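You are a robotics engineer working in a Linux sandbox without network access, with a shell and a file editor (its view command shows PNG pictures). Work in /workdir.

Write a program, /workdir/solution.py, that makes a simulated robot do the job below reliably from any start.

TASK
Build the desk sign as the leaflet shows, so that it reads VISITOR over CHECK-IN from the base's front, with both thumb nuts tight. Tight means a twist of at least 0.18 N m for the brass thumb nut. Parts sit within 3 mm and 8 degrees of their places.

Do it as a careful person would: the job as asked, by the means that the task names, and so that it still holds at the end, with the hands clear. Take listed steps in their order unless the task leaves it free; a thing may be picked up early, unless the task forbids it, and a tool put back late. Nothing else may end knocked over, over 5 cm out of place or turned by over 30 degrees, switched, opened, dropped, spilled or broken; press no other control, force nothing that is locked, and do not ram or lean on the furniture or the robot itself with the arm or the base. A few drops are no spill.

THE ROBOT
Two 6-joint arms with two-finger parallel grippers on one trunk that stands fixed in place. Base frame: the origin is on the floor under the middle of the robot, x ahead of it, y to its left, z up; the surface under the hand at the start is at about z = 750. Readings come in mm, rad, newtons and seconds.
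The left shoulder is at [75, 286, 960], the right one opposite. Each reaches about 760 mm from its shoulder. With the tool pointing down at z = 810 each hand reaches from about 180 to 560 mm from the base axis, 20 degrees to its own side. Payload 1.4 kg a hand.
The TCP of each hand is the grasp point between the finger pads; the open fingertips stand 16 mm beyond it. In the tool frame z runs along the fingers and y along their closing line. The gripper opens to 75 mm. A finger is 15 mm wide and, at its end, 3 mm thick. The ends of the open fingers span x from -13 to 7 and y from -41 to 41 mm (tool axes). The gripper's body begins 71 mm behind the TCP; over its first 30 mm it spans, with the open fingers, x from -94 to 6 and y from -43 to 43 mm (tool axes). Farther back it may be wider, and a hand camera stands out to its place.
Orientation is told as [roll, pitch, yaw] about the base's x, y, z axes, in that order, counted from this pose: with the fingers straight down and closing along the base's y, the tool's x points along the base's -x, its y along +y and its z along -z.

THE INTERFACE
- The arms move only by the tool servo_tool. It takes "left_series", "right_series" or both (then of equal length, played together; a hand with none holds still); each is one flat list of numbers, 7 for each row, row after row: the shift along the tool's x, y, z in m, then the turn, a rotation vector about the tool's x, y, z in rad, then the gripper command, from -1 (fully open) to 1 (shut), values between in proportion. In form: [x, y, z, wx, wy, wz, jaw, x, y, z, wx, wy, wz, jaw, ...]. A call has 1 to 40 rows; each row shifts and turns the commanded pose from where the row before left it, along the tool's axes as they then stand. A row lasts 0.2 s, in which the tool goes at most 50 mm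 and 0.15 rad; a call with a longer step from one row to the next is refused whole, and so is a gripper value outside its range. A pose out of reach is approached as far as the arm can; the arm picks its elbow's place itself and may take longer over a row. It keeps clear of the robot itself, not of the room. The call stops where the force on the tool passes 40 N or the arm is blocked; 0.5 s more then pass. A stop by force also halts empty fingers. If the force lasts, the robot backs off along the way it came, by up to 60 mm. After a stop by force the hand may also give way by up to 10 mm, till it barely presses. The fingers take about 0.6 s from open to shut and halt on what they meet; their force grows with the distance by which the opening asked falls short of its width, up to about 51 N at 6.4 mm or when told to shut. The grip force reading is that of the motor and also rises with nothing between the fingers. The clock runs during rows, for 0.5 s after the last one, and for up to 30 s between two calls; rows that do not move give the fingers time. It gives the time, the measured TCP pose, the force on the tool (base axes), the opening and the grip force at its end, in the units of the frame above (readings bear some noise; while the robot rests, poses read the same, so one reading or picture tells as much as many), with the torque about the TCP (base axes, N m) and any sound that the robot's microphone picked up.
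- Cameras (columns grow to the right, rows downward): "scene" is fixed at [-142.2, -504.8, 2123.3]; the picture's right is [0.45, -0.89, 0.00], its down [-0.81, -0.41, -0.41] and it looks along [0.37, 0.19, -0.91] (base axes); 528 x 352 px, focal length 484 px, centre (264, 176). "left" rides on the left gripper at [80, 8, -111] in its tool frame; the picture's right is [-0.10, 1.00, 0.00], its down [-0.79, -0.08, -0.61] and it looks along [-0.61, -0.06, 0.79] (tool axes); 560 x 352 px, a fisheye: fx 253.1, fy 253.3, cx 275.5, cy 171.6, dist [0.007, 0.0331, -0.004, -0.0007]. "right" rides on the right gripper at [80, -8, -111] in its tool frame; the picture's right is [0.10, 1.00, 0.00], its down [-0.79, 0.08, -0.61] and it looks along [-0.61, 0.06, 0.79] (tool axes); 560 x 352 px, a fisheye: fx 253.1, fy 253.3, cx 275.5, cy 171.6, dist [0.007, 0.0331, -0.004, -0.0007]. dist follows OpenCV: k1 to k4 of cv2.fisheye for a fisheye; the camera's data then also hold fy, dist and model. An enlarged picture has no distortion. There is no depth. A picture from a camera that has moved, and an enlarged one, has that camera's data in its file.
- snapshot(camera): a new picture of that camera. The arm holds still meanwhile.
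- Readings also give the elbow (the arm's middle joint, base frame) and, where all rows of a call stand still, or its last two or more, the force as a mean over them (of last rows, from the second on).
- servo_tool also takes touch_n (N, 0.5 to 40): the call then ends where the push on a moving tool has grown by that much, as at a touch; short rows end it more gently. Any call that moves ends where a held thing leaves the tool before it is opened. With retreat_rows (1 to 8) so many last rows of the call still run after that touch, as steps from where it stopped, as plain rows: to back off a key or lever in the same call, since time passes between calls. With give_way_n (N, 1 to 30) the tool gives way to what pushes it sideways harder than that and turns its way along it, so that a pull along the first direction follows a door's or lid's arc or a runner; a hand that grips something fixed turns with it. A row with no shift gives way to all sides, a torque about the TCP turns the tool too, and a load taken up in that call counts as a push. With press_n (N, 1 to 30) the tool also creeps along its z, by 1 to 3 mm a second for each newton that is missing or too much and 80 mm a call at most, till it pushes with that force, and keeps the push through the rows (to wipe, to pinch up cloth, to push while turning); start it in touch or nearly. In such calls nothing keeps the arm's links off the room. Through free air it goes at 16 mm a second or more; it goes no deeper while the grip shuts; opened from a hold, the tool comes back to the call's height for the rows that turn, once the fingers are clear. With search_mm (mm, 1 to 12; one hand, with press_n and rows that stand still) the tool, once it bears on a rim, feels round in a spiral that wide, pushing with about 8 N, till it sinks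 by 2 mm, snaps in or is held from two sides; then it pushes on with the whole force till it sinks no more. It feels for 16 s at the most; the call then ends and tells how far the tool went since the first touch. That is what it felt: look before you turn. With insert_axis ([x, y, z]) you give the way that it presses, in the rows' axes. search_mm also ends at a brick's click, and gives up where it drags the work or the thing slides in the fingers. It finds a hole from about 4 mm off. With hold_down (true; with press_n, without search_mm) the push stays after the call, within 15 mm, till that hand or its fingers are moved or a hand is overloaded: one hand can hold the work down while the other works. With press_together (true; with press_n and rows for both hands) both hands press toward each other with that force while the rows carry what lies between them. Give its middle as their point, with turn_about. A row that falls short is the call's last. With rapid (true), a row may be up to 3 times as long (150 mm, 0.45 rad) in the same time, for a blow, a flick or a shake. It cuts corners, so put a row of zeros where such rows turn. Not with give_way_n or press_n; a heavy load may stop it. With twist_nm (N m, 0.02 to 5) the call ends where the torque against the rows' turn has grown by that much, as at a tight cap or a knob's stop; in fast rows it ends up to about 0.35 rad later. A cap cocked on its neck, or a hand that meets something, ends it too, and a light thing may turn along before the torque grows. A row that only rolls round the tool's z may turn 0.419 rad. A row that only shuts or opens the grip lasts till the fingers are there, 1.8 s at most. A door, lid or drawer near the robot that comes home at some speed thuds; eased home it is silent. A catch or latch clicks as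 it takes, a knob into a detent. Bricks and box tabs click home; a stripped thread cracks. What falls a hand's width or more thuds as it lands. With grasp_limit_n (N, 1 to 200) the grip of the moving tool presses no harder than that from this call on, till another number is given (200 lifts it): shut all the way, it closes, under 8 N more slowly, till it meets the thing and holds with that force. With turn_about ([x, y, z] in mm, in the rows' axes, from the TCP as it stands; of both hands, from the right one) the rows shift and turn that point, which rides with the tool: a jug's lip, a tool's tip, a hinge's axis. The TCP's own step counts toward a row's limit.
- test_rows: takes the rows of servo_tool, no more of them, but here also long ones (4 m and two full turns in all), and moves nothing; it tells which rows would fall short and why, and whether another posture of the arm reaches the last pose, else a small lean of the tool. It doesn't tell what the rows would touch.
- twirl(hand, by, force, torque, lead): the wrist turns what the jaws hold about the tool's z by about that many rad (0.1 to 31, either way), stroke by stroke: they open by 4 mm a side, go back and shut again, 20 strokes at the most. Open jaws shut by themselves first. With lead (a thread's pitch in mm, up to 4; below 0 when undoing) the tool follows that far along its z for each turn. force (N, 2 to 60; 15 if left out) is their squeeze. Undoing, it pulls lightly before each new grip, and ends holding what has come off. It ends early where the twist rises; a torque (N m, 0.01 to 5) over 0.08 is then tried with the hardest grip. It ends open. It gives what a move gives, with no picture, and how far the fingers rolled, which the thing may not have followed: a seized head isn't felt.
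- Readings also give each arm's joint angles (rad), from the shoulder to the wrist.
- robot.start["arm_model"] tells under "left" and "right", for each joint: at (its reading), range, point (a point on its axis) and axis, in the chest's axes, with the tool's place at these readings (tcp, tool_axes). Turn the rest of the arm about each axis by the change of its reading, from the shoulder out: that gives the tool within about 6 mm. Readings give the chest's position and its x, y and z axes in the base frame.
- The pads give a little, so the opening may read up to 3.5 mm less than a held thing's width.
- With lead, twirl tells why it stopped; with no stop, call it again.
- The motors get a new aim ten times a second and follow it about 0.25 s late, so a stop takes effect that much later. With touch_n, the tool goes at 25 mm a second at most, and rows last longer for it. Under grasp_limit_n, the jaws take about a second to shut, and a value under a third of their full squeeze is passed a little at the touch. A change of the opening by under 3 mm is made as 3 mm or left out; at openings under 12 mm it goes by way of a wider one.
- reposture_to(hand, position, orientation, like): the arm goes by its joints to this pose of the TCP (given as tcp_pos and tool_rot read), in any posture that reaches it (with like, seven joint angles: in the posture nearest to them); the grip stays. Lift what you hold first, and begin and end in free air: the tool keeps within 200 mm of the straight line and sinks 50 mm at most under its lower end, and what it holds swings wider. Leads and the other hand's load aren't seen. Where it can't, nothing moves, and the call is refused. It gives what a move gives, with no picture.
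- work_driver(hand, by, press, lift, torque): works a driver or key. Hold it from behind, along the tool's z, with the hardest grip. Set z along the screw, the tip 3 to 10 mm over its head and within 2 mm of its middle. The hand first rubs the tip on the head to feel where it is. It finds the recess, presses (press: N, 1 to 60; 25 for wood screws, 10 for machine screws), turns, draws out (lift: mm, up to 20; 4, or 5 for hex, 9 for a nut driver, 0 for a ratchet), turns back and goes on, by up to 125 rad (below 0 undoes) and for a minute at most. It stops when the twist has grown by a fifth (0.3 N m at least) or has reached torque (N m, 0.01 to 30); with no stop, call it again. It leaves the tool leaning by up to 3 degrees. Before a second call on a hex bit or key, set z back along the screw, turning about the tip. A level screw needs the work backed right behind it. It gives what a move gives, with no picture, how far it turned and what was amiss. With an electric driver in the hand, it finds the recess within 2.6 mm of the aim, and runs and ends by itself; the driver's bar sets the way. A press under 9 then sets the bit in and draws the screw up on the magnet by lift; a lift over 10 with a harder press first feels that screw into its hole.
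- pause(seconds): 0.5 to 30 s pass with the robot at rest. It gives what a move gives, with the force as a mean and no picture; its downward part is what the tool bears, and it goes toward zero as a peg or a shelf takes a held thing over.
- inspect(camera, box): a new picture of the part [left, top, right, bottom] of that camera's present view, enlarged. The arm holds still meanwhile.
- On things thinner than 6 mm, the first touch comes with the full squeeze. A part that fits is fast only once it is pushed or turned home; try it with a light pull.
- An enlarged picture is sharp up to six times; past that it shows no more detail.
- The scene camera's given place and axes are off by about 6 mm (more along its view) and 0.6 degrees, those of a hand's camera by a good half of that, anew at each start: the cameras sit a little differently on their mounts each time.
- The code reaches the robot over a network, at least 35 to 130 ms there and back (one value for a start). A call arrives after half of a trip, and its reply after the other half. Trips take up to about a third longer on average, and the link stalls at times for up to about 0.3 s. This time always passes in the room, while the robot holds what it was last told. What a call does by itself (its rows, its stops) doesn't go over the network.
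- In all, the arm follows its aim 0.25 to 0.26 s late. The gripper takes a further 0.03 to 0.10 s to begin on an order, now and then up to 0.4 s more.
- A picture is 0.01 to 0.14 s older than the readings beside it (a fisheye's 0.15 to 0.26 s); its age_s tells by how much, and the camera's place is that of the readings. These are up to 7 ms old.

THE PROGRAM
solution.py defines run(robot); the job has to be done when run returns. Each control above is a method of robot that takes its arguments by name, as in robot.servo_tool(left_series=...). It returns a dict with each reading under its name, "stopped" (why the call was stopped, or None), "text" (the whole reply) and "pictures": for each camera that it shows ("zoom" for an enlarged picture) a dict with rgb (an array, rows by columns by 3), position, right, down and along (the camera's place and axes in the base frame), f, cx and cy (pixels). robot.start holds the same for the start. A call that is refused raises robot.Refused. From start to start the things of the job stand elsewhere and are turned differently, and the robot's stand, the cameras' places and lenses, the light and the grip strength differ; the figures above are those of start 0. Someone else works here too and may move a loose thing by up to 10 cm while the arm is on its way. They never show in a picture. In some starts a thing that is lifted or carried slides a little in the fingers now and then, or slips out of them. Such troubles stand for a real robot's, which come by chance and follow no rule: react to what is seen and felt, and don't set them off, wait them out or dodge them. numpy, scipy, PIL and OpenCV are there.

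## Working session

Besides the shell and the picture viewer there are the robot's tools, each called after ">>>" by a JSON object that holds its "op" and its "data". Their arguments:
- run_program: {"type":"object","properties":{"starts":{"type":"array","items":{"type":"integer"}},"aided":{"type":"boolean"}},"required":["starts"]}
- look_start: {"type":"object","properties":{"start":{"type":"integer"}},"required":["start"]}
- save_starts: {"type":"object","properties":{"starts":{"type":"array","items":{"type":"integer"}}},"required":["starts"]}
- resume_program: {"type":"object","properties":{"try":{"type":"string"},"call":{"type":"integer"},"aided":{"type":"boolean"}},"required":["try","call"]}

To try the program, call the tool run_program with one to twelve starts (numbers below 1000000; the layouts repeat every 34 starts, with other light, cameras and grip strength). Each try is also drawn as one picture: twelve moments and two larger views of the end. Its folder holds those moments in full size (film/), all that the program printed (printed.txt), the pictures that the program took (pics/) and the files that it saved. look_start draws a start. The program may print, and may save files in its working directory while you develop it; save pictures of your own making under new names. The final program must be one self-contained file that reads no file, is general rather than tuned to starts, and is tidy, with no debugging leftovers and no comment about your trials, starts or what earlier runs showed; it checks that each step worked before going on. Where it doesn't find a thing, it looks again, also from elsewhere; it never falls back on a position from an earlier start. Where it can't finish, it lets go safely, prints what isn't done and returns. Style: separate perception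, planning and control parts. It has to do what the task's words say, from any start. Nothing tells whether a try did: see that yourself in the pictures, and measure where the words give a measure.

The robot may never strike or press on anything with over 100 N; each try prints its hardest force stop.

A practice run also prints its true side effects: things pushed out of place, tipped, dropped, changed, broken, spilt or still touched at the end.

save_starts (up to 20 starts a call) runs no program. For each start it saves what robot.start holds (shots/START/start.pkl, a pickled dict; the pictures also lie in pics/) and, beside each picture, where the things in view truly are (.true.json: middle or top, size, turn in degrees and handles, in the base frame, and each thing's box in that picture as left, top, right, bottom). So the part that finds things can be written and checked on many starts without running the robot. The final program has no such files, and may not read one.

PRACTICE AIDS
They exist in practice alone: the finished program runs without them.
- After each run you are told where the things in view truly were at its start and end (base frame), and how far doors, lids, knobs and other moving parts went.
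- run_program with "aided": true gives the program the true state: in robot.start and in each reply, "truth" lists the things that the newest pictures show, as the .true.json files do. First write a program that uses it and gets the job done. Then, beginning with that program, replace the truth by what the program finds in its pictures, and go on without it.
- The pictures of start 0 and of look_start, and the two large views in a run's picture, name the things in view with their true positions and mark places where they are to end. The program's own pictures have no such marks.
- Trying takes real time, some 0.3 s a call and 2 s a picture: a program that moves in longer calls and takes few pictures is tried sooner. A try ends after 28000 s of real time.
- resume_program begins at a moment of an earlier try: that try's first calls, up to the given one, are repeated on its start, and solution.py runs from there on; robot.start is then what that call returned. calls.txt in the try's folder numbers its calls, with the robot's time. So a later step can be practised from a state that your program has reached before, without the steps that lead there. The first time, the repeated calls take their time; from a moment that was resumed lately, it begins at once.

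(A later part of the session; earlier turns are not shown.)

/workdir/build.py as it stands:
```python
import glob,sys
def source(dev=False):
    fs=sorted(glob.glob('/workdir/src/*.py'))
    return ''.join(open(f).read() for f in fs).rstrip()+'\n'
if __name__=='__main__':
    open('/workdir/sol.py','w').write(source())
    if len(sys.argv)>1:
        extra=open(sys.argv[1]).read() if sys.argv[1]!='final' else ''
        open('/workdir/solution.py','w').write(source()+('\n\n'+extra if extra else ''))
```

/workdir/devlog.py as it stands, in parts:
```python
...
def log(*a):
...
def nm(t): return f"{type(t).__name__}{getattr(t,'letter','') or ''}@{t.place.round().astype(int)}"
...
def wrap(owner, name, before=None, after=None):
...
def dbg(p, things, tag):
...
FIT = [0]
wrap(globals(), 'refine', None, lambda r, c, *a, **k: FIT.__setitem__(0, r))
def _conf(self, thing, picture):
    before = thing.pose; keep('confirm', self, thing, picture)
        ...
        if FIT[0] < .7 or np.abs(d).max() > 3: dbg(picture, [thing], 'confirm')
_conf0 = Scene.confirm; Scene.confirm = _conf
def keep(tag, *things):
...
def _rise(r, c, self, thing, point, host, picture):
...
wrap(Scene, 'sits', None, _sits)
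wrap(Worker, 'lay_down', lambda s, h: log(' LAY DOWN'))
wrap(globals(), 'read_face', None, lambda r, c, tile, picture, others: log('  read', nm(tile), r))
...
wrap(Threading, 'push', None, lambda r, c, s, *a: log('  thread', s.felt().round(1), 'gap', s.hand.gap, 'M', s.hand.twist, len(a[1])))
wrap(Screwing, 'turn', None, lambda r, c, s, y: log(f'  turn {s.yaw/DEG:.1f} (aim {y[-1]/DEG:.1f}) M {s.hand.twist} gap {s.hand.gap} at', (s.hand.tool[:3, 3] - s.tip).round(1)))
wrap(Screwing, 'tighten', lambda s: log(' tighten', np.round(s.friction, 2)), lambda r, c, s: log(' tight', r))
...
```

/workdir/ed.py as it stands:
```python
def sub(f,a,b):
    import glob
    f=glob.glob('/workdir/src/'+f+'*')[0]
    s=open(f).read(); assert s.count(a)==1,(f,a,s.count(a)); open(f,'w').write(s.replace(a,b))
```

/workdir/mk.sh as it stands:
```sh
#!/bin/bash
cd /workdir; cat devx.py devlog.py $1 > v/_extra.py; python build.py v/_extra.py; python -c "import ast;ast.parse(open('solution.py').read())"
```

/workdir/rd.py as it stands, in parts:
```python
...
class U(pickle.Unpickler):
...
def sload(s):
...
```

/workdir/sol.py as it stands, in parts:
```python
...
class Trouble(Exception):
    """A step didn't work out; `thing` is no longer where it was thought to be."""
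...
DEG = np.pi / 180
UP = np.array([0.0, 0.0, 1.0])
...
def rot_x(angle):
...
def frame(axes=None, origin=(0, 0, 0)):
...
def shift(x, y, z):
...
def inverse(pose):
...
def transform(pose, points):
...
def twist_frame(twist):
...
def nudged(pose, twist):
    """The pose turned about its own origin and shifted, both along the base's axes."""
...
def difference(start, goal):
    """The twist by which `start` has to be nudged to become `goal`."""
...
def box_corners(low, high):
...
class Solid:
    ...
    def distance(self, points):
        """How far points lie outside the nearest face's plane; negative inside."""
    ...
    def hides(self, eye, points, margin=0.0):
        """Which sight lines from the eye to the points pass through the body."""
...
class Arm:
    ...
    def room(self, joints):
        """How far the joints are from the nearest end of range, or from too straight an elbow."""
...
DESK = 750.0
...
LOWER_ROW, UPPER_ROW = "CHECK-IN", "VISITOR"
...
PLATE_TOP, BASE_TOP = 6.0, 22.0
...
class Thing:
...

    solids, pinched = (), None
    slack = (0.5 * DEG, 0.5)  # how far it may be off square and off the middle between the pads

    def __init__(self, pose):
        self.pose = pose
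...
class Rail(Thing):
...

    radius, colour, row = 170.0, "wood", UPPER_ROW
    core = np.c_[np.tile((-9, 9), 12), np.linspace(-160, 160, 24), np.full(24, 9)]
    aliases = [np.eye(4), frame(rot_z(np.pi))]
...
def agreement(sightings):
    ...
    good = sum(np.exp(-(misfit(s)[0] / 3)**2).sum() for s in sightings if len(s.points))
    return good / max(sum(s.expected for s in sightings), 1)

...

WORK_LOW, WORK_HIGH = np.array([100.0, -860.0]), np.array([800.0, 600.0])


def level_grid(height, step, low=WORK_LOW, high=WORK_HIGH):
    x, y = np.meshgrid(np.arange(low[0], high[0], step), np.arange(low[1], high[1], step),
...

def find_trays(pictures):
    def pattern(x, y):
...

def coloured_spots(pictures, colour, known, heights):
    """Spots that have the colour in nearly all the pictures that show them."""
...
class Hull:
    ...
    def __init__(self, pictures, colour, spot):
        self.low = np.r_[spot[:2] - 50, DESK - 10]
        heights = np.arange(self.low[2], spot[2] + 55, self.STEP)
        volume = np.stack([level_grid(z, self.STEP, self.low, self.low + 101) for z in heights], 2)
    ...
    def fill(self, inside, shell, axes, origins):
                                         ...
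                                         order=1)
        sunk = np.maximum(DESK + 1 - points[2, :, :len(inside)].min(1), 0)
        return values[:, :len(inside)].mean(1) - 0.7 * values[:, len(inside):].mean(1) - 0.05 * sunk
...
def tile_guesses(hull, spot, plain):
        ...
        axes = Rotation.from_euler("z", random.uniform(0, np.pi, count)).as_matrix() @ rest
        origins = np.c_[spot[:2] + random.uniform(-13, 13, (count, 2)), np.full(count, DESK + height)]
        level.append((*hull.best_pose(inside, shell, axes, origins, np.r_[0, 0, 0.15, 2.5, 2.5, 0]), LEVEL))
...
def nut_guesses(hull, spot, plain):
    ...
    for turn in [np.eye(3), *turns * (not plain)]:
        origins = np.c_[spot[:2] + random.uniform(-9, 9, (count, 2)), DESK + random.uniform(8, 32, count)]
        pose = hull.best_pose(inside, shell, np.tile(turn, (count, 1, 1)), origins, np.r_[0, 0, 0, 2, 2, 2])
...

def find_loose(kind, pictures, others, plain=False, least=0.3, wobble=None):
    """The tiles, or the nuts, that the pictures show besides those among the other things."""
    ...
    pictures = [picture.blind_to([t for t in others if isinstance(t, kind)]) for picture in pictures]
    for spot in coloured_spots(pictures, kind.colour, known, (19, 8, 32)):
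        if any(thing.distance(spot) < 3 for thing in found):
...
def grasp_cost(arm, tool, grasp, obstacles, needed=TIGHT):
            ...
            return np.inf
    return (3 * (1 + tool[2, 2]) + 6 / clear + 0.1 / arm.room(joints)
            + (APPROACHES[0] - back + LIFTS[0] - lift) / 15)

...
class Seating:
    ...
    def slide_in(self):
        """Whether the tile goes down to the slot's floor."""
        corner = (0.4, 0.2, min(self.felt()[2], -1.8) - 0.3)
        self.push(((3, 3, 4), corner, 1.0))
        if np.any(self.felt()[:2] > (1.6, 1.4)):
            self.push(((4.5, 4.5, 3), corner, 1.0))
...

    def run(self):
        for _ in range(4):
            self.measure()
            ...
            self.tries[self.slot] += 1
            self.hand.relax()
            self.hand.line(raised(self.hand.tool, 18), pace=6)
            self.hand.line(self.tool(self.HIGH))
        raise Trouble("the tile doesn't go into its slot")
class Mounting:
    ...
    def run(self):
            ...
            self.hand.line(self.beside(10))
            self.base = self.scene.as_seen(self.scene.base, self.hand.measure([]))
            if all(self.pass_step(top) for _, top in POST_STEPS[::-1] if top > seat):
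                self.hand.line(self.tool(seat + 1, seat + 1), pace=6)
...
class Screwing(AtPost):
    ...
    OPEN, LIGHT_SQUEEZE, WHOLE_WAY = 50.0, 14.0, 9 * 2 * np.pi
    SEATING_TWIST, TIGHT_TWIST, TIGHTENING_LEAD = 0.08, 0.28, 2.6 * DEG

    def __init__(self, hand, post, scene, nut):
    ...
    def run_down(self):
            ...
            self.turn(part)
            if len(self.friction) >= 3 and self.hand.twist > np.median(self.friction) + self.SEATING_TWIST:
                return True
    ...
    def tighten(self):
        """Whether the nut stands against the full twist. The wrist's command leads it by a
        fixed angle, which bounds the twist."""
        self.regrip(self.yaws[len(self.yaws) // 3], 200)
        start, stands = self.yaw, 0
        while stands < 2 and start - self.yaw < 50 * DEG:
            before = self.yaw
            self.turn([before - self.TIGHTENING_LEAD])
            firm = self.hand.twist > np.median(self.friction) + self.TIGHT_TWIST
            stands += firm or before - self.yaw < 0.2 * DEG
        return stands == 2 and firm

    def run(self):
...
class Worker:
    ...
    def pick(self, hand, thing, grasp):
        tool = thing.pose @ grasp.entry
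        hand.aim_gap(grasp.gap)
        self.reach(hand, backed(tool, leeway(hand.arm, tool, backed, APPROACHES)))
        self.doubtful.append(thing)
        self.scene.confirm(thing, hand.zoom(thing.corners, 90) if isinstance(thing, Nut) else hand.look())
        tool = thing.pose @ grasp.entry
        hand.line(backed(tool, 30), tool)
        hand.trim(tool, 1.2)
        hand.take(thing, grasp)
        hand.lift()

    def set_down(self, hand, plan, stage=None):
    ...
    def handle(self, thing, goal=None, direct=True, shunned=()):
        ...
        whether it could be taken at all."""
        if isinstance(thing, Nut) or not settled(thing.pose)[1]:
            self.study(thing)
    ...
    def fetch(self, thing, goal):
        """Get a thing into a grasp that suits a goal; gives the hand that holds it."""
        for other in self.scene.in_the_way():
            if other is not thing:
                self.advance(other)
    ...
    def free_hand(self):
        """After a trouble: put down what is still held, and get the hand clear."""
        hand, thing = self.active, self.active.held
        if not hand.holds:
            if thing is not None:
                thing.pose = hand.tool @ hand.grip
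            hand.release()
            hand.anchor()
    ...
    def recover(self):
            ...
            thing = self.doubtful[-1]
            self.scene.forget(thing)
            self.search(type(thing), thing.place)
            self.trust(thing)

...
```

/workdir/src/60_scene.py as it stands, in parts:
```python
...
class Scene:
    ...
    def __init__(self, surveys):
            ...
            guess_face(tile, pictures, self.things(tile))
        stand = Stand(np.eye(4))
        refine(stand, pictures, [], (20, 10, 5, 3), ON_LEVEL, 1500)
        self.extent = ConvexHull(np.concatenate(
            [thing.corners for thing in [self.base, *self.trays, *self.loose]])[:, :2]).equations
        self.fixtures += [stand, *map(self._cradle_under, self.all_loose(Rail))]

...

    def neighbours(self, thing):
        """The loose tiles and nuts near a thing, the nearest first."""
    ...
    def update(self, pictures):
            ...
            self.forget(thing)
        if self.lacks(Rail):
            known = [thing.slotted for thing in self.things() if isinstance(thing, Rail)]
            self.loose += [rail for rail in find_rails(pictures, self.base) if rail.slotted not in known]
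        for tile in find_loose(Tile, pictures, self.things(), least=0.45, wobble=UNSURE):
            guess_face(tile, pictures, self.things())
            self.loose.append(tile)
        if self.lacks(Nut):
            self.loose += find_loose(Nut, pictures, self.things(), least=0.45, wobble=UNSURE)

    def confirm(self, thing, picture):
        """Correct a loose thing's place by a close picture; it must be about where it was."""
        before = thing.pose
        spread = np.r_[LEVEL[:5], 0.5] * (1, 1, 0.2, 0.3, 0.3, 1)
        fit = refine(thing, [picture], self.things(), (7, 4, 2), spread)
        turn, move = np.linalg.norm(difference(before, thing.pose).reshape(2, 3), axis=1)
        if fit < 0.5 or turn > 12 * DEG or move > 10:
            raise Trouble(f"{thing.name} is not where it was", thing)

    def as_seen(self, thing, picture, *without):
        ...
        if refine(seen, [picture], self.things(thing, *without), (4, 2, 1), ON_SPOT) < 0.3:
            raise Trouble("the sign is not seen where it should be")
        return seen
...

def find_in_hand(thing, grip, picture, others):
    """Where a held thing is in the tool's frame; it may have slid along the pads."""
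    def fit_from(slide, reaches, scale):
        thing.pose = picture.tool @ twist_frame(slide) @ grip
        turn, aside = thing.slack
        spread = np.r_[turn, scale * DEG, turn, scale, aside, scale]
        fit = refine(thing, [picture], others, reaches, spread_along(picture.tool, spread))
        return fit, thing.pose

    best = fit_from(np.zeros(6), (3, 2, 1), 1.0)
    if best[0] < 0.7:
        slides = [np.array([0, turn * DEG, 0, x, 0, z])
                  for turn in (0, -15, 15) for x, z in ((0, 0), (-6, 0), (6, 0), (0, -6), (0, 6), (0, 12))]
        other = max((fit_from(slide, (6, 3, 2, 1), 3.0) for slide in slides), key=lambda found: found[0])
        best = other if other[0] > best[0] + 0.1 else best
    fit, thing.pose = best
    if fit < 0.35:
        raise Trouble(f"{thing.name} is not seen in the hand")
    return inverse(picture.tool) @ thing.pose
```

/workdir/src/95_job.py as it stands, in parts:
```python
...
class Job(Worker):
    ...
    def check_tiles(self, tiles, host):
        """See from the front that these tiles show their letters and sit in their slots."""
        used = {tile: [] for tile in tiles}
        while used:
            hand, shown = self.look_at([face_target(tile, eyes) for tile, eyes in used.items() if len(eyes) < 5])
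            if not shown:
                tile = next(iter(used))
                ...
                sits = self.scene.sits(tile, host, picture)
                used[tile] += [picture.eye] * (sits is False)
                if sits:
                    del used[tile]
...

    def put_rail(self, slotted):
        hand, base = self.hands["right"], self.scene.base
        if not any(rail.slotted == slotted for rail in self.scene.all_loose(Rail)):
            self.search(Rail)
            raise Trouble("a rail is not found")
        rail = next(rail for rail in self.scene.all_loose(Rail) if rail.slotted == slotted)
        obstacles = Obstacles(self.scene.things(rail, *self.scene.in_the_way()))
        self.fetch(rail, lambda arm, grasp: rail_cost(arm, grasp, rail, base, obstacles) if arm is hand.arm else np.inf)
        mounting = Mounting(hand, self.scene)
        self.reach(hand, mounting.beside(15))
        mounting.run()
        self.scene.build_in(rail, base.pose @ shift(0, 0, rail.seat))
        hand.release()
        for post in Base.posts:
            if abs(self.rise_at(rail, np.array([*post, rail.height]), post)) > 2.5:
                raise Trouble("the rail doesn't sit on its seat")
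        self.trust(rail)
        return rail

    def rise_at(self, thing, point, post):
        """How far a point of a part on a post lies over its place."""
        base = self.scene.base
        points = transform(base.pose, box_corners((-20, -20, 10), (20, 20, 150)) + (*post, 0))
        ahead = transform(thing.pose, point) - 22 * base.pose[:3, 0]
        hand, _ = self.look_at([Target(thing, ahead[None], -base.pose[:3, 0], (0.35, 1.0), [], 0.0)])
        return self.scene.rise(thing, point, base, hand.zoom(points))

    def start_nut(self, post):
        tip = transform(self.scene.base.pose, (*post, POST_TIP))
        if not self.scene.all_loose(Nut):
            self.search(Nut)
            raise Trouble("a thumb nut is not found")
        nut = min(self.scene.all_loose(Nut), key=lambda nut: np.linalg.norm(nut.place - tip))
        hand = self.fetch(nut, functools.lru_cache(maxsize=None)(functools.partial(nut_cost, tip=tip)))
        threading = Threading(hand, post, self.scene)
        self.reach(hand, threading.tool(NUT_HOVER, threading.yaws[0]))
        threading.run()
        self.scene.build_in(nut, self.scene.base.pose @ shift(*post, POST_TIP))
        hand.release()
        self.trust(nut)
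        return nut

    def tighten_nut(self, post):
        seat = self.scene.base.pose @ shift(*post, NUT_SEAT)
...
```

```bash
cd /workdir && cp -r src src_old5 && python - <<'E'
from ed import sub
# --- in-hand fit
s=open('src/60_scene.py').read()
s=s[:s.index('def find_in_hand')]+'''def find_in_hand(thing, grip, picture, others):
    """Where a held thing is in the tool's frame. It may have slid along the pads; the farther,
    the better that has to explain the picture."""
    def fit_from(slide, reaches, scale):
        thing.pose = picture.tool @ twist_frame(slide) @ grip
        turn, aside = thing.slack
        spread = np.r_[turn, scale * DEG, turn, scale, aside, scale]
        fit = refine(thing, [picture], others, reaches, spread_along(picture.tool, spread))
        change = difference(picture.tool @ grip, thing.pose)
        turned, moved = np.linalg.norm(change[:3]) / DEG, np.linalg.norm(change[3:])
        return fit - thing.steadiness * (turned + moved) - 0.025 * scale, fit, thing.pose

    found = [fit_from(np.zeros(6), (3, 2, 1), 1.0)]
    if found[0][1] < 0.7:
        found += [fit_from(np.array([0, turn * DEG, 0, x, 0, z]), (6, 3, 2, 1), 3.0)
                  for turn in (0, -15, 15) for x, z in ((0, 0), (-6, 0), (6, 0), (0, -6), (0, 6), (0, 12))]
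    _, fit, thing.pose = max(found, key=lambda result: result[0])
    if fit < 0.35:
        raise Trouble(f"{thing.name} is not seen in the hand")
    return inverse(picture.tool) @ thing.pose
'''
open('src/60_scene.py','w').write(s)
sub('30','''    slack = (0.5 * DEG, 0.5)  # how far it may be off square and off the middle between the pads
''','''    slack = (0.5 * DEG, 0.5)  # how far it may be off square and off the middle between the pads
    steadiness = 0.016  # the agreement that it takes to believe in a slide, per mm or degree
''')
sub('30','''    radius, colour, row = 170.0, "wood", UPPER_ROW
''','''    radius, colour, row, steadiness = 170.0, "wood", UPPER_ROW, 0.004
''')
sub('45','max(sum(s.expected for s in sightings), 1)','max(sum(s.expected for s in sightings), 20)')
# --- confirm
sub('60','''    def confirm(self, thing, picture):
        """Correct a loose thing's place by a close picture; it must be about where it was."""
        before = thing.pose
        spread = np.r_[LEVEL[:5], 0.5] * (1, 1, 0.2, 0.3, 0.3, 1)
        fit = refine(thing, [picture], self.things(), (7, 4, 2), spread)
        turn, move = np.linalg.norm(difference(before, thing.pose).reshape(2, 3), axis=1)
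        if fit < 0.5 or turn > 12 * DEG or move > 10:
            raise Trouble(f"{thing.name} is not where it was", thing)
''','''    def confirm(self, thing, pictures):
        """Whether close pictures show a loose thing about where it was; if so, correct its place."""
        seen, spread = copy.copy(thing), np.r_[LEVEL[:5], 0.5] * (1, 1, 0.2, 0.3, 0.3, 1)
        fit = refine(seen, pictures, self.things(thing), (7, 4, 2), spread, wobble=UNSURE)
        turn, move = np.linalg.norm(difference(thing.pose, seen.pose).reshape(2, 3), axis=1)
        if fit < 0.5 or turn > 12 * DEG or move > 10:
            return False
        thing.pose = seen.pose
        return True
''')
sub('60','''            raise Trouble("the sign is not seen where it should be")''','''            raise Trouble("the sign is not seen where it should be", self.base)''')
sub('60','''        stand = Stand(np.eye(4))
        refine(stand, pictures''','''        self.stand = Stand(np.eye(4))
        refine(self.stand, pictures''')
sub('60','[stand, *map(','[self.stand, *map(')
sub('60','''    def neighbours(self, thing):''','''    def on_posts(self, thing):
        """Whether a post passes through a thing."""
        axes = np.array([(*post, height) for post in Base.posts for height in np.arange(BASE_TOP, POST_TIP + 1, 2)])
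        return not isinstance(thing, Tile) and thing.distance(transform(self.base.pose, axes)).min() < 0

    def neighbours(self, thing):''')
sub('60','''        if self.lacks(Rail):
            known = [thing.slotted for thing in self.things() if isinstance(thing, Rail)]
            self.loose += [rail for rail in find_rails(pictures, self.base) if rail.slotted not in known]
        for tile in find_loose(Tile, pictures, self.things(), least=0.45, wobble=UNSURE):
            guess_face(tile, pictures, self.things())
            self.loose.append(tile)
        if self.lacks(Nut):
            self.loose += find_loose(Nut, pictures, self.things(), least=0.45, wobble=UNSURE)
''','''        for slotted in {True, False} - {thing.slotted for thing in self.things() if isinstance(thing, Rail)}:
            self.loose += (find_on_posts(Rail(None, slotted), pictures, self.base, self.things())
                           or [rail for rail in find_rails(pictures, self.base) if rail.slotted == slotted])
        heights = LOW_SPOTS + HIGH_SPOTS * bool(self.built)
        for tile in find_loose(Tile, pictures, self.things(), least=0.45, wobble=UNSURE, heights=heights):
            guess_face(tile, pictures, self.things())
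            self.loose.append(tile)
        if self.lacks(Nut):
            self.loose += find_on_posts(Nut(None), pictures, self.base, self.things())
            self.loose += find_loose(Nut, pictures, self.things(), least=0.45, wobble=UNSURE, heights=heights)

    def find_sign(self, pictures):
        """Find the base anew; what is built on it goes along."""
        sign = [self.base, *self.built]
        places = [inverse(self.base.pose) @ thing.pose for thing in sign]

        def move_to(pose):
            for thing, place in zip(sign, places):
                thing.pose = pose @ place

        def fit_from(pose):
            for reach in (14, 8, 4, 2):
                move_to(pose)
                fit, pose = refine(self.base, pictures, self.built, [reach], ON_LEVEL, 650), self.base.pose
            return fit, pose

        starts = [base.pose for base in (self.base, find_base(pictures)) if base is not None]
        move_to(max(map(fit_from, starts), key=lambda result: result[0])[1])
''')
# --- finding
sub('50','''WORK_LOW, WORK_HIGH = np.array([100.0, -860.0]), np.array([800.0, 600.0])
''','''WORK_LOW, WORK_HIGH = np.array([100.0, -860.0]), np.array([800.0, 600.0])
LOW_SPOTS, HIGH_SPOTS = (19, 8, 32), (75, 95)  # heights of things on the desk, and on the sign
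STOREY = POST_STEPS[1][1] - POST_STEPS[0][1]
''')
sub('50','''def find_trays(pictures):''','''def find_on_posts(thing, pictures, base, others):
    """A list that holds the rail or the nut if it hangs on the posts, and else nothing."""
    def agreement_at(pose):
        thing.pose = base.pose @ pose
        return agreement(sight_all(pictures, [thing], 4, others))

    if isinstance(thing, Nut):
        poses = [shift(*post, height) for post in Base.posts for height in NUT_SEAT + np.arange(0, 15, 3.5)]
        poses = [pose for pose in poses if all(other.distance(transform(base.pose @ pose, (8, 0, 0))) > 0
                                               for other in others if isinstance(other, Nut))]
    else:
        heights = np.arange(thing.seat, POST_TIP, 7.0)
        poses = [frame(rot_x((far - near) / (2 * POST_Y)), (near + far) / 2 * UP)
                 for near in heights for far in heights if abs(far - near) < 40]
    thing.pose = base.pose @ max(poses, key=agreement_at)
    spread = np.r_[2 * DEG, 2 * DEG, 0.3 * DEG, 1.0, 1.0, 4.0]
    return [thing] * (refine(thing, pictures, others, (4, 3, 2), spread, 650, UNSURE) > 0.55)


def find_trays(pictures):''')
sub('50','''        self.low = np.r_[spot[:2] - 50, DESK - 10]
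''','''        self.floor = DESK + STOREY * (spot[2] - DESK > STOREY)
        self.low = np.r_[spot[:2] - 50, self.floor - 10]
''')
sub('50','sunk = np.maximum(DESK + 1','sunk = np.maximum(self.floor + 1')
sub('50','np.full(count, DESK + height)]','np.full(count, hull.floor + height)]')
sub('50','DESK + random.uniform(8, 32, count)]','hull.floor + random.uniform(8, 32, count)]')
sub('50','def find_loose(kind, pictures, others, plain=False, least=0.3, wobble=None):','def find_loose(kind, pictures, others, plain=False, least=0.3, wobble=None, heights=LOW_SPOTS):')
sub('50','known, (19, 8, 32)):','known, heights):')
# --- grasp cost: keep the thing in the camera's view
sub('75','''    return (3 * (1 + tool[2, 2]) + 6 / clear + 0.1 / arm.room(joints)
            + (APPROACHES[0] - back + LIFTS[0] - lift) / 15)''','''    blind = Stand.solids[0].hides(transform(backed(tool, back), arm.mount[:3, 3]), transform(tool, [(0, 0, 25)]))
    return (3 * (1 + tool[2, 2]) + 6 / clear + 0.1 / arm.room(joints) + 3 * blind[0]
            + (APPROACHES[0] - back + LIFTS[0] - lift) / 15)''')
# --- worker
sub('90','''        tool = thing.pose @ grasp.entry
        hand.aim_gap(grasp.gap)
        self.reach(hand, backed(tool, leeway(hand.arm, tool, backed, APPROACHES)))
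        self.doubtful.append(thing)
        self.scene.confirm(thing, hand.zoom(thing.corners, 90) if isinstance(thing, Nut) else hand.look())
        tool = thing.pose @ grasp.entry
        hand.line(backed(tool, 30), tool)
        hand.trim(tool, 1.2)
        hand.take(thing, grasp)
        hand.lift()
''','''        """Take a thing up, after making sure that it is still there."""
        def hover():
            tool = thing.pose @ grasp.entry
            hand.aim_gap(grasp.gap)
            self.reach(hand, backed(tool, leeway(hand.arm, tool, backed, APPROACHES)))

        hover()
        self.doubtful.append(thing)
        if not self.scene.confirm(thing, [hand.zoom(thing.corners, 90) if isinstance(thing, Nut) else hand.look()]):
            if not self.scene.confirm(thing, self.look_around(thing, thing.place, 2, thing.radius + 6)):
                raise Trouble(f"{thing.name} is not where it was")
            hover()
        tool = thing.pose @ grasp.entry
        hand.line(backed(tool, 30), tool)
        hand.trim(tool, 1.2)
        hand.take(thing, grasp)
        if self.scene.on_posts(thing):
            Mounting(hand, self.scene).lift_off()
        else:
            hand.lift()
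''')
sub('90','''            hand.measure([])
''','''            hand.measure([self.scene.stand])
''')
sub('90','''        if isinstance(thing, Nut) or not settled(thing.pose)[1]:''','''        if isinstance(thing, Nut) or (isinstance(thing, Tile) and not settled(thing.pose)[1]):''')
sub('90','''        """After a trouble: put down what is still held, and get the hand clear."""
        hand, thing = self.active, self.active.held
        if not hand.holds:
            if thing is not None:
                thing.pose = hand.tool @ hand.grip
            hand.release()''','''        """After a trouble: put down what is still held, unless it is on the posts, where it can
        stay, and get the hand clear."""
        hand, thing = self.active, self.active.held
        if thing is not None:
            thing.pose = hand.tool @ hand.grip
        if not hand.holds or self.scene.on_posts(thing):
            hand.release()''')
sub('90','''            self.scene.forget(thing)
            self.search(type(thing), thing.place)
''','''            if thing is self.scene.base:
                self.scene.find_sign(sum(self.survey().values(), []))
            else:
                self.scene.forget(thing)
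                self.search(type(thing), thing.place)
''')
sub('90','''        for other in self.scene.in_the_way():
            if other is not thing:''','''        for other in self.scene.in_the_way():
            if other is not thing and not self.scene.on_posts(other):''')
# --- skills
sub('85','''            self.hand.relax()
            self.hand.line(self.tool(POST_TIP + 12, POST_TIP + 14), pace=6)
        raise Trouble("the rail doesn't go over the posts")''','''            self.lift_off()
        raise Trouble("the rail doesn't go over the posts")''')
sub('85','''    def run(self):
        seat = self.hand.held.seat''','''    def lift_off(self):
        """Level the rail and draw it off the posts."""
        self.hand.relax()
        level = self.felt().max()
        self.hand.line(self.tool(level, level), self.tool(POST_TIP + 12, POST_TIP + 14), pace=6)

    def run(self):
        seat = self.hand.held.seat''')
sub('85','''        """Whether the tile goes down to the slot's floor."""
''','''        """Whether the tile goes down to the slot's floor."""
        if np.abs(self.felt() - (*self.OVER, -2)).max() > 7:
            return False
''')
sub('85','''    SEATING_TWIST, TIGHT_TWIST, TIGHTENING_LEAD = 0.08, 0.28, 2.6 * DEG
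''','''    SEATING_TWIST, TIGHT_TWIST, FULL_TWIST, TIGHTENING_LEAD = 0.08, 0.24, 0.3, 3.4 * DEG
''')
sub('85','''        """Whether the nut stands against the full twist. The wrist's command leads it by a
        fixed angle, which bounds the twist."""
        self.regrip(self.yaws[len(self.yaws) // 3], 200)
        start, stands = self.yaw, 0
        while stands < 2 and start - self.yaw < 50 * DEG:
            before = self.yaw
            self.turn([before - self.TIGHTENING_LEAD])
            firm = self.hand.twist > np.median(self.friction) + self.TIGHT_TWIST
            stands += firm or before - self.yaw < 0.2 * DEG
        return stands == 2 and firm
''','''        """Turn on with the full grip; whether the nut has borne a twist that makes it tight. The
        wrist's command leads the nut by a fixed angle, which bounds the twist."""
        self.regrip(self.yaws[len(self.yaws) // 4], 200)
        twists = [0.0] * 4
        while np.mean(twists[-4:]) < self.FULL_TWIST and len(twists) < 50 and self.yaw > self.yaws[-2]:
            self.turn([self.yaw - self.TIGHTENING_LEAD])
            twists.append(self.hand.twist - np.median(self.friction))
        return np.mean(twists[-4:]) > self.TIGHT_TWIST
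''')
sub('85','''            if len(self.friction) >= 3 and''','''            if len(self.friction) >= 3 and''')
# --- job
sub('95','''        used = {tile: [] for tile in tiles}
        while used:
            hand, shown = self.look_at([face_target(tile, eyes) for tile, eyes in used.items() if len(eyes) < 5])
''','''        used, doubts = {tile: [] for tile in tiles}, Counter()
        while used:
            hand, shown = self.look_at([face_target(tile, eyes) for tile, eyes in used.items() if doubts[tile] < 5])
''')
sub('95','''                used[tile] += [picture.eye] * (sits is False)
''','''                doubts[tile] += 1 if sits is None else 2
''')
sub('95','''        obstacles = Obstacles(self.scene.things(rail, *self.scene.in_the_way()))
        self.fetch(rail, lambda arm, grasp: rail_cost(arm, grasp, rail, base, obstacles) if arm is hand.arm else np.inf)
        mounting = Mounting(hand, self.scene)
        self.reach(hand, mounting.beside(15))
        mounting.run()
        self.scene.build_in(rail, base.pose @ shift(0, 0, rail.seat))
        hand.release()
        for post in Base.posts:
            if abs(self.rise_at(rail, np.array([*post, rail.height]), post)) > 2.5:
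                raise Trouble("the rail doesn't sit on its seat")
''','''        seat, obstacles = base.pose @ shift(0, 0, rail.seat), Obstacles(self.scene.things(rail, *self.scene.in_the_way()))
        if np.abs(rail.corners - transform(seat, rail.solids[0].corners)).max() > 2.5:
            self.fetch(rail, lambda arm, grasp: rail_cost(arm, grasp, rail, base, obstacles) if arm is hand.arm else np.inf)
            mounting = Mounting(hand, self.scene)
            self.reach(hand, mounting.beside(15))
            mounting.run()
            hand.release()
        self.scene.build_in(rail, seat)
        for post in Base.posts:
            if all(abs(self.rise_at(rail, np.array([*post, rail.height]), post, turn)) > 2.5 for turn in (0, -0.5, 0.5)):
                raise Trouble("the rail doesn't sit on its seat", rail)
''')
E
grep -n "rise_at" -A8 src/95_job.py | sed -n 1,60p
```

```text
119:            if all(abs(self.rise_at(rail, np.array([*post, rail.height]), post, turn)) > 2.5 for turn in (0, -0.5, 0.5)):
120-                raise Trouble("the rail doesn't sit on its seat", rail)
121-        self.trust(rail)
122-        return rail
123-
124:    def rise_at(self, thing, point, post):
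125-        """How far a point of a part on a post lies over its place."""
126-        base = self.scene.base
127-        points = transform(base.pose, box_corners((-20, -20, 10), (20, 20, 150)) + (*post, 0))
128-        ahead = transform(thing.pose, point) - 22 * base.pose[:3, 0]
129-        hand, _ = self.look_at([Target(thing, ahead[None], -base.pose[:3, 0], (0.35, 1.0), [], 0.0)])
130-        return self.scene.rise(thing, point, base, hand.zoom(points))
131-
132-    def start_nut(self, post):
--
157:        if abs(self.rise_at(nut, np.zeros(3), post)) > 2.5:
158-            raise Trouble("the nut doesn't sit on the rail")
159-
160-    def work(self):
161-        """Do the steps that are due; gives the trouble at which it gives up, if any."""
162-        troubles, shaken = Counter(), False
163-        while self.steps_due():
164-            name, action, *arguments = self.steps_due()[0]
165-            try:
```

```bash
cd /workdir && python - <<'E'
from ed import sub
s=open('src/95_job.py').read()
a=s.index('    def put_rail('); b=s.index('    def tighten_nut(')
s=s[:a]+'''    def put_rail(self, slotted):
        hand, base = self.hands["right"], self.scene.base
        if not any(rail.slotted == slotted for rail in self.scene.all_loose(Rail)):
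            self.search(Rail)
            raise Trouble("a rail is not found")
        rail = next(rail for rail in self.scene.all_loose(Rail) if rail.slotted == slotted)
        seat = base.pose @ shift(0, 0, rail.seat)
        obstacles = Obstacles(self.scene.things(rail, *self.scene.in_the_way()))

        def goal(arm, grasp):
            return rail_cost(arm, grasp, rail, base, obstacles) if arm is hand.arm else np.inf

        if np.abs(rail.corners - transform(seat, rail.solids[0].corners)).max() > 2.5:
            self.fetch(rail, goal)
            mounting = Mounting(hand, self.scene)
            self.reach(hand, mounting.beside(15))
            mounting.run()
            hand.release()
        self.scene.build_in(rail, seat)
        if not all(self.is_down(rail, np.array([*post, rail.height]), post) for post in Base.posts):
            raise Trouble("the rail doesn't sit on its seat", rail)
        self.trust(rail)
        return rail

    def is_down(self, thing, point, post):
        """Whether a point of a part on a post is seen at its place, in one of a few views."""
        base, eyes = self.scene.base, []
        points = transform(base.pose, box_corners((-20, -20, 10), (20, 20, 150)) + (*post, 0))
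        ahead = transform(thing.pose, point) - 22 * base.pose[:3, 0]
        for _ in range(3):
            hand, _ = self.look_at([Target(thing, ahead[None], -base.pose[:3, 0], (0.35, 1.0), eyes, 12 * DEG)])
            picture = hand.zoom(points)
            eyes.append(picture.eye)
            if abs(self.scene.rise(thing, point, base, picture)) < 2.5:
                return True
        return False

    def start_nut(self, post):
        tip = transform(self.scene.base.pose, (*post, POST_TIP))
        if not self.scene.all_loose(Nut):
            self.search(Nut)
            raise Trouble("a thumb nut is not found")
        nut = min(self.scene.all_loose(Nut), key=lambda nut: np.linalg.norm(nut.place - tip))
        if not self.scene.on_posts(nut):
            hand = self.fetch(nut, functools.lru_cache(maxsize=None)(functools.partial(nut_cost, tip=tip)))
            threading = Threading(hand, post, self.scene)
            self.reach(hand, threading.tool(NUT_HOVER, threading.yaws[0]))
            threading.run()
            hand.release()
        self.scene.build_in(nut, self.scene.base.pose @ shift(*post, POST_TIP))
        self.trust(nut)
        return nut

'''+s[b:]
s=s.replace('if abs(self.rise_at(nut, np.zeros(3), post)) > 2.5:','if not self.is_down(nut, np.zeros(3), post):')
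open('src/95_job.py','w').write(s)
s=open('devlog.py').read()
a=s.index('def _conf('); b=s.index('_conf0 =')
s=s[:a]+'''def _conf(self, thing, pictures):
    before = thing.pose; keep('confirm', self, thing, *pictures)
    r = _conf0(self, thing, pictures)
    d = deg6(difference(before, thing.pose)); log(f'  confirm {nm(thing)} fit {FIT[0]:.2f}', d.round(1), 'OK' if r else 'NOT THERE', len(pictures))
    if pictures and (FIT[0] < .7 or np.abs(d).max() > 3 or not r): dbg(pictures[0], [thing], 'confirm')
    return r
'''+s[b:]
s=s.replace("wrap(Worker, 'lay_down'","wrap(Scene, 'find_sign', lambda s, p: (keep('sign', s, *p), s.base.pose)[1], lambda r, c, s, p: log(' SIGN', deg6(difference(c, s.base.pose)).round(1)))\nwrap(Worker, 'lay_down'")
s=s.replace("wrap(Screwing, 'turn', None, lambda r, c, s, y: log(","wrap(Screwing, 'turn', None, lambda r, c, s, y: log(")
open('devlog.py','w').write(s)
E
python build.py; cat > q20.py <<'E'
# offline checks of the new searches on saved pictures
from rd import *
import time
for f in sorted(glob.glob('runs/033_start39/k*_rise.pkl')):
    sc,thing,point,host,p=U(open(f,'rb')).load(); t=time.time()
    sc.forget(thing)
    r=find_on_posts(Rail(None,thing.slotted) if isinstance(thing,Rail) else Nut(None),[p],sc.base,sc.things())
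    print(f,type(thing).__name__,[(np.round(difference(thing.pose,x.pose)*np.r_[[57]*3,1,1,1],1)) for x in r],round(time.time()-t,1))
    if isinstance(thing,Rail) and thing.slotted: print('   top?',find_on_posts(Rail(None,False),[p],sc.base,sc.things()),'nut?',find_on_posts(Nut(None),[p],sc.base,sc.things()))
for s in (29,31,3):
    D=sload(s); sc=D['scene']; P=D['survey']; true=sc.base.pose.copy()
    for p in P: p.update()
    print('rails?',[find_on_posts(x,P,sc.base,sc.things()) for x in (Rail(None,True),Rail(None,False),Nut(None))])
    for d in ((0,0,2,8,-6,0),(0,0,-6,15,20,0),(0,0,10,-60,40,0)):
        sc.base.pose=nudged(true,np.array(d)*np.r_[[DEG]*3,1,1,1]); t=time.time(); sc.find_sign(P); print(s,d,np.round(difference(true,sc.base.pose)*np.r_[[57]*3,1,1,1],1),round(time.time()-t,1))
E
python q20.py
```

```text
Traceback (most recent call last):
  File "/workdir/q20.py", line 7, in <module>
    r=find_on_posts(Rail(None,thing.slotted) if isinstance(thing,Rail) else Nut(None),[p],sc.base,sc.things())
  File "/workdir/sol.py", line 1118, in find_on_posts
    return [thing] * (refine(thing, pictures, others, (4, 3, 2), spread, 650, UNSURE) > 0.55)
           ~~~~~~~~^~~~~~~~~~~~~~~~~~~~~~~~~~~~~~~~~~~~~~~~~~~~~~~~~~~~~~~~~~~~~~~~~~~~~~~~~~
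TypeError: can't multiply sequence by non-int of type 'numpy.bool'
```

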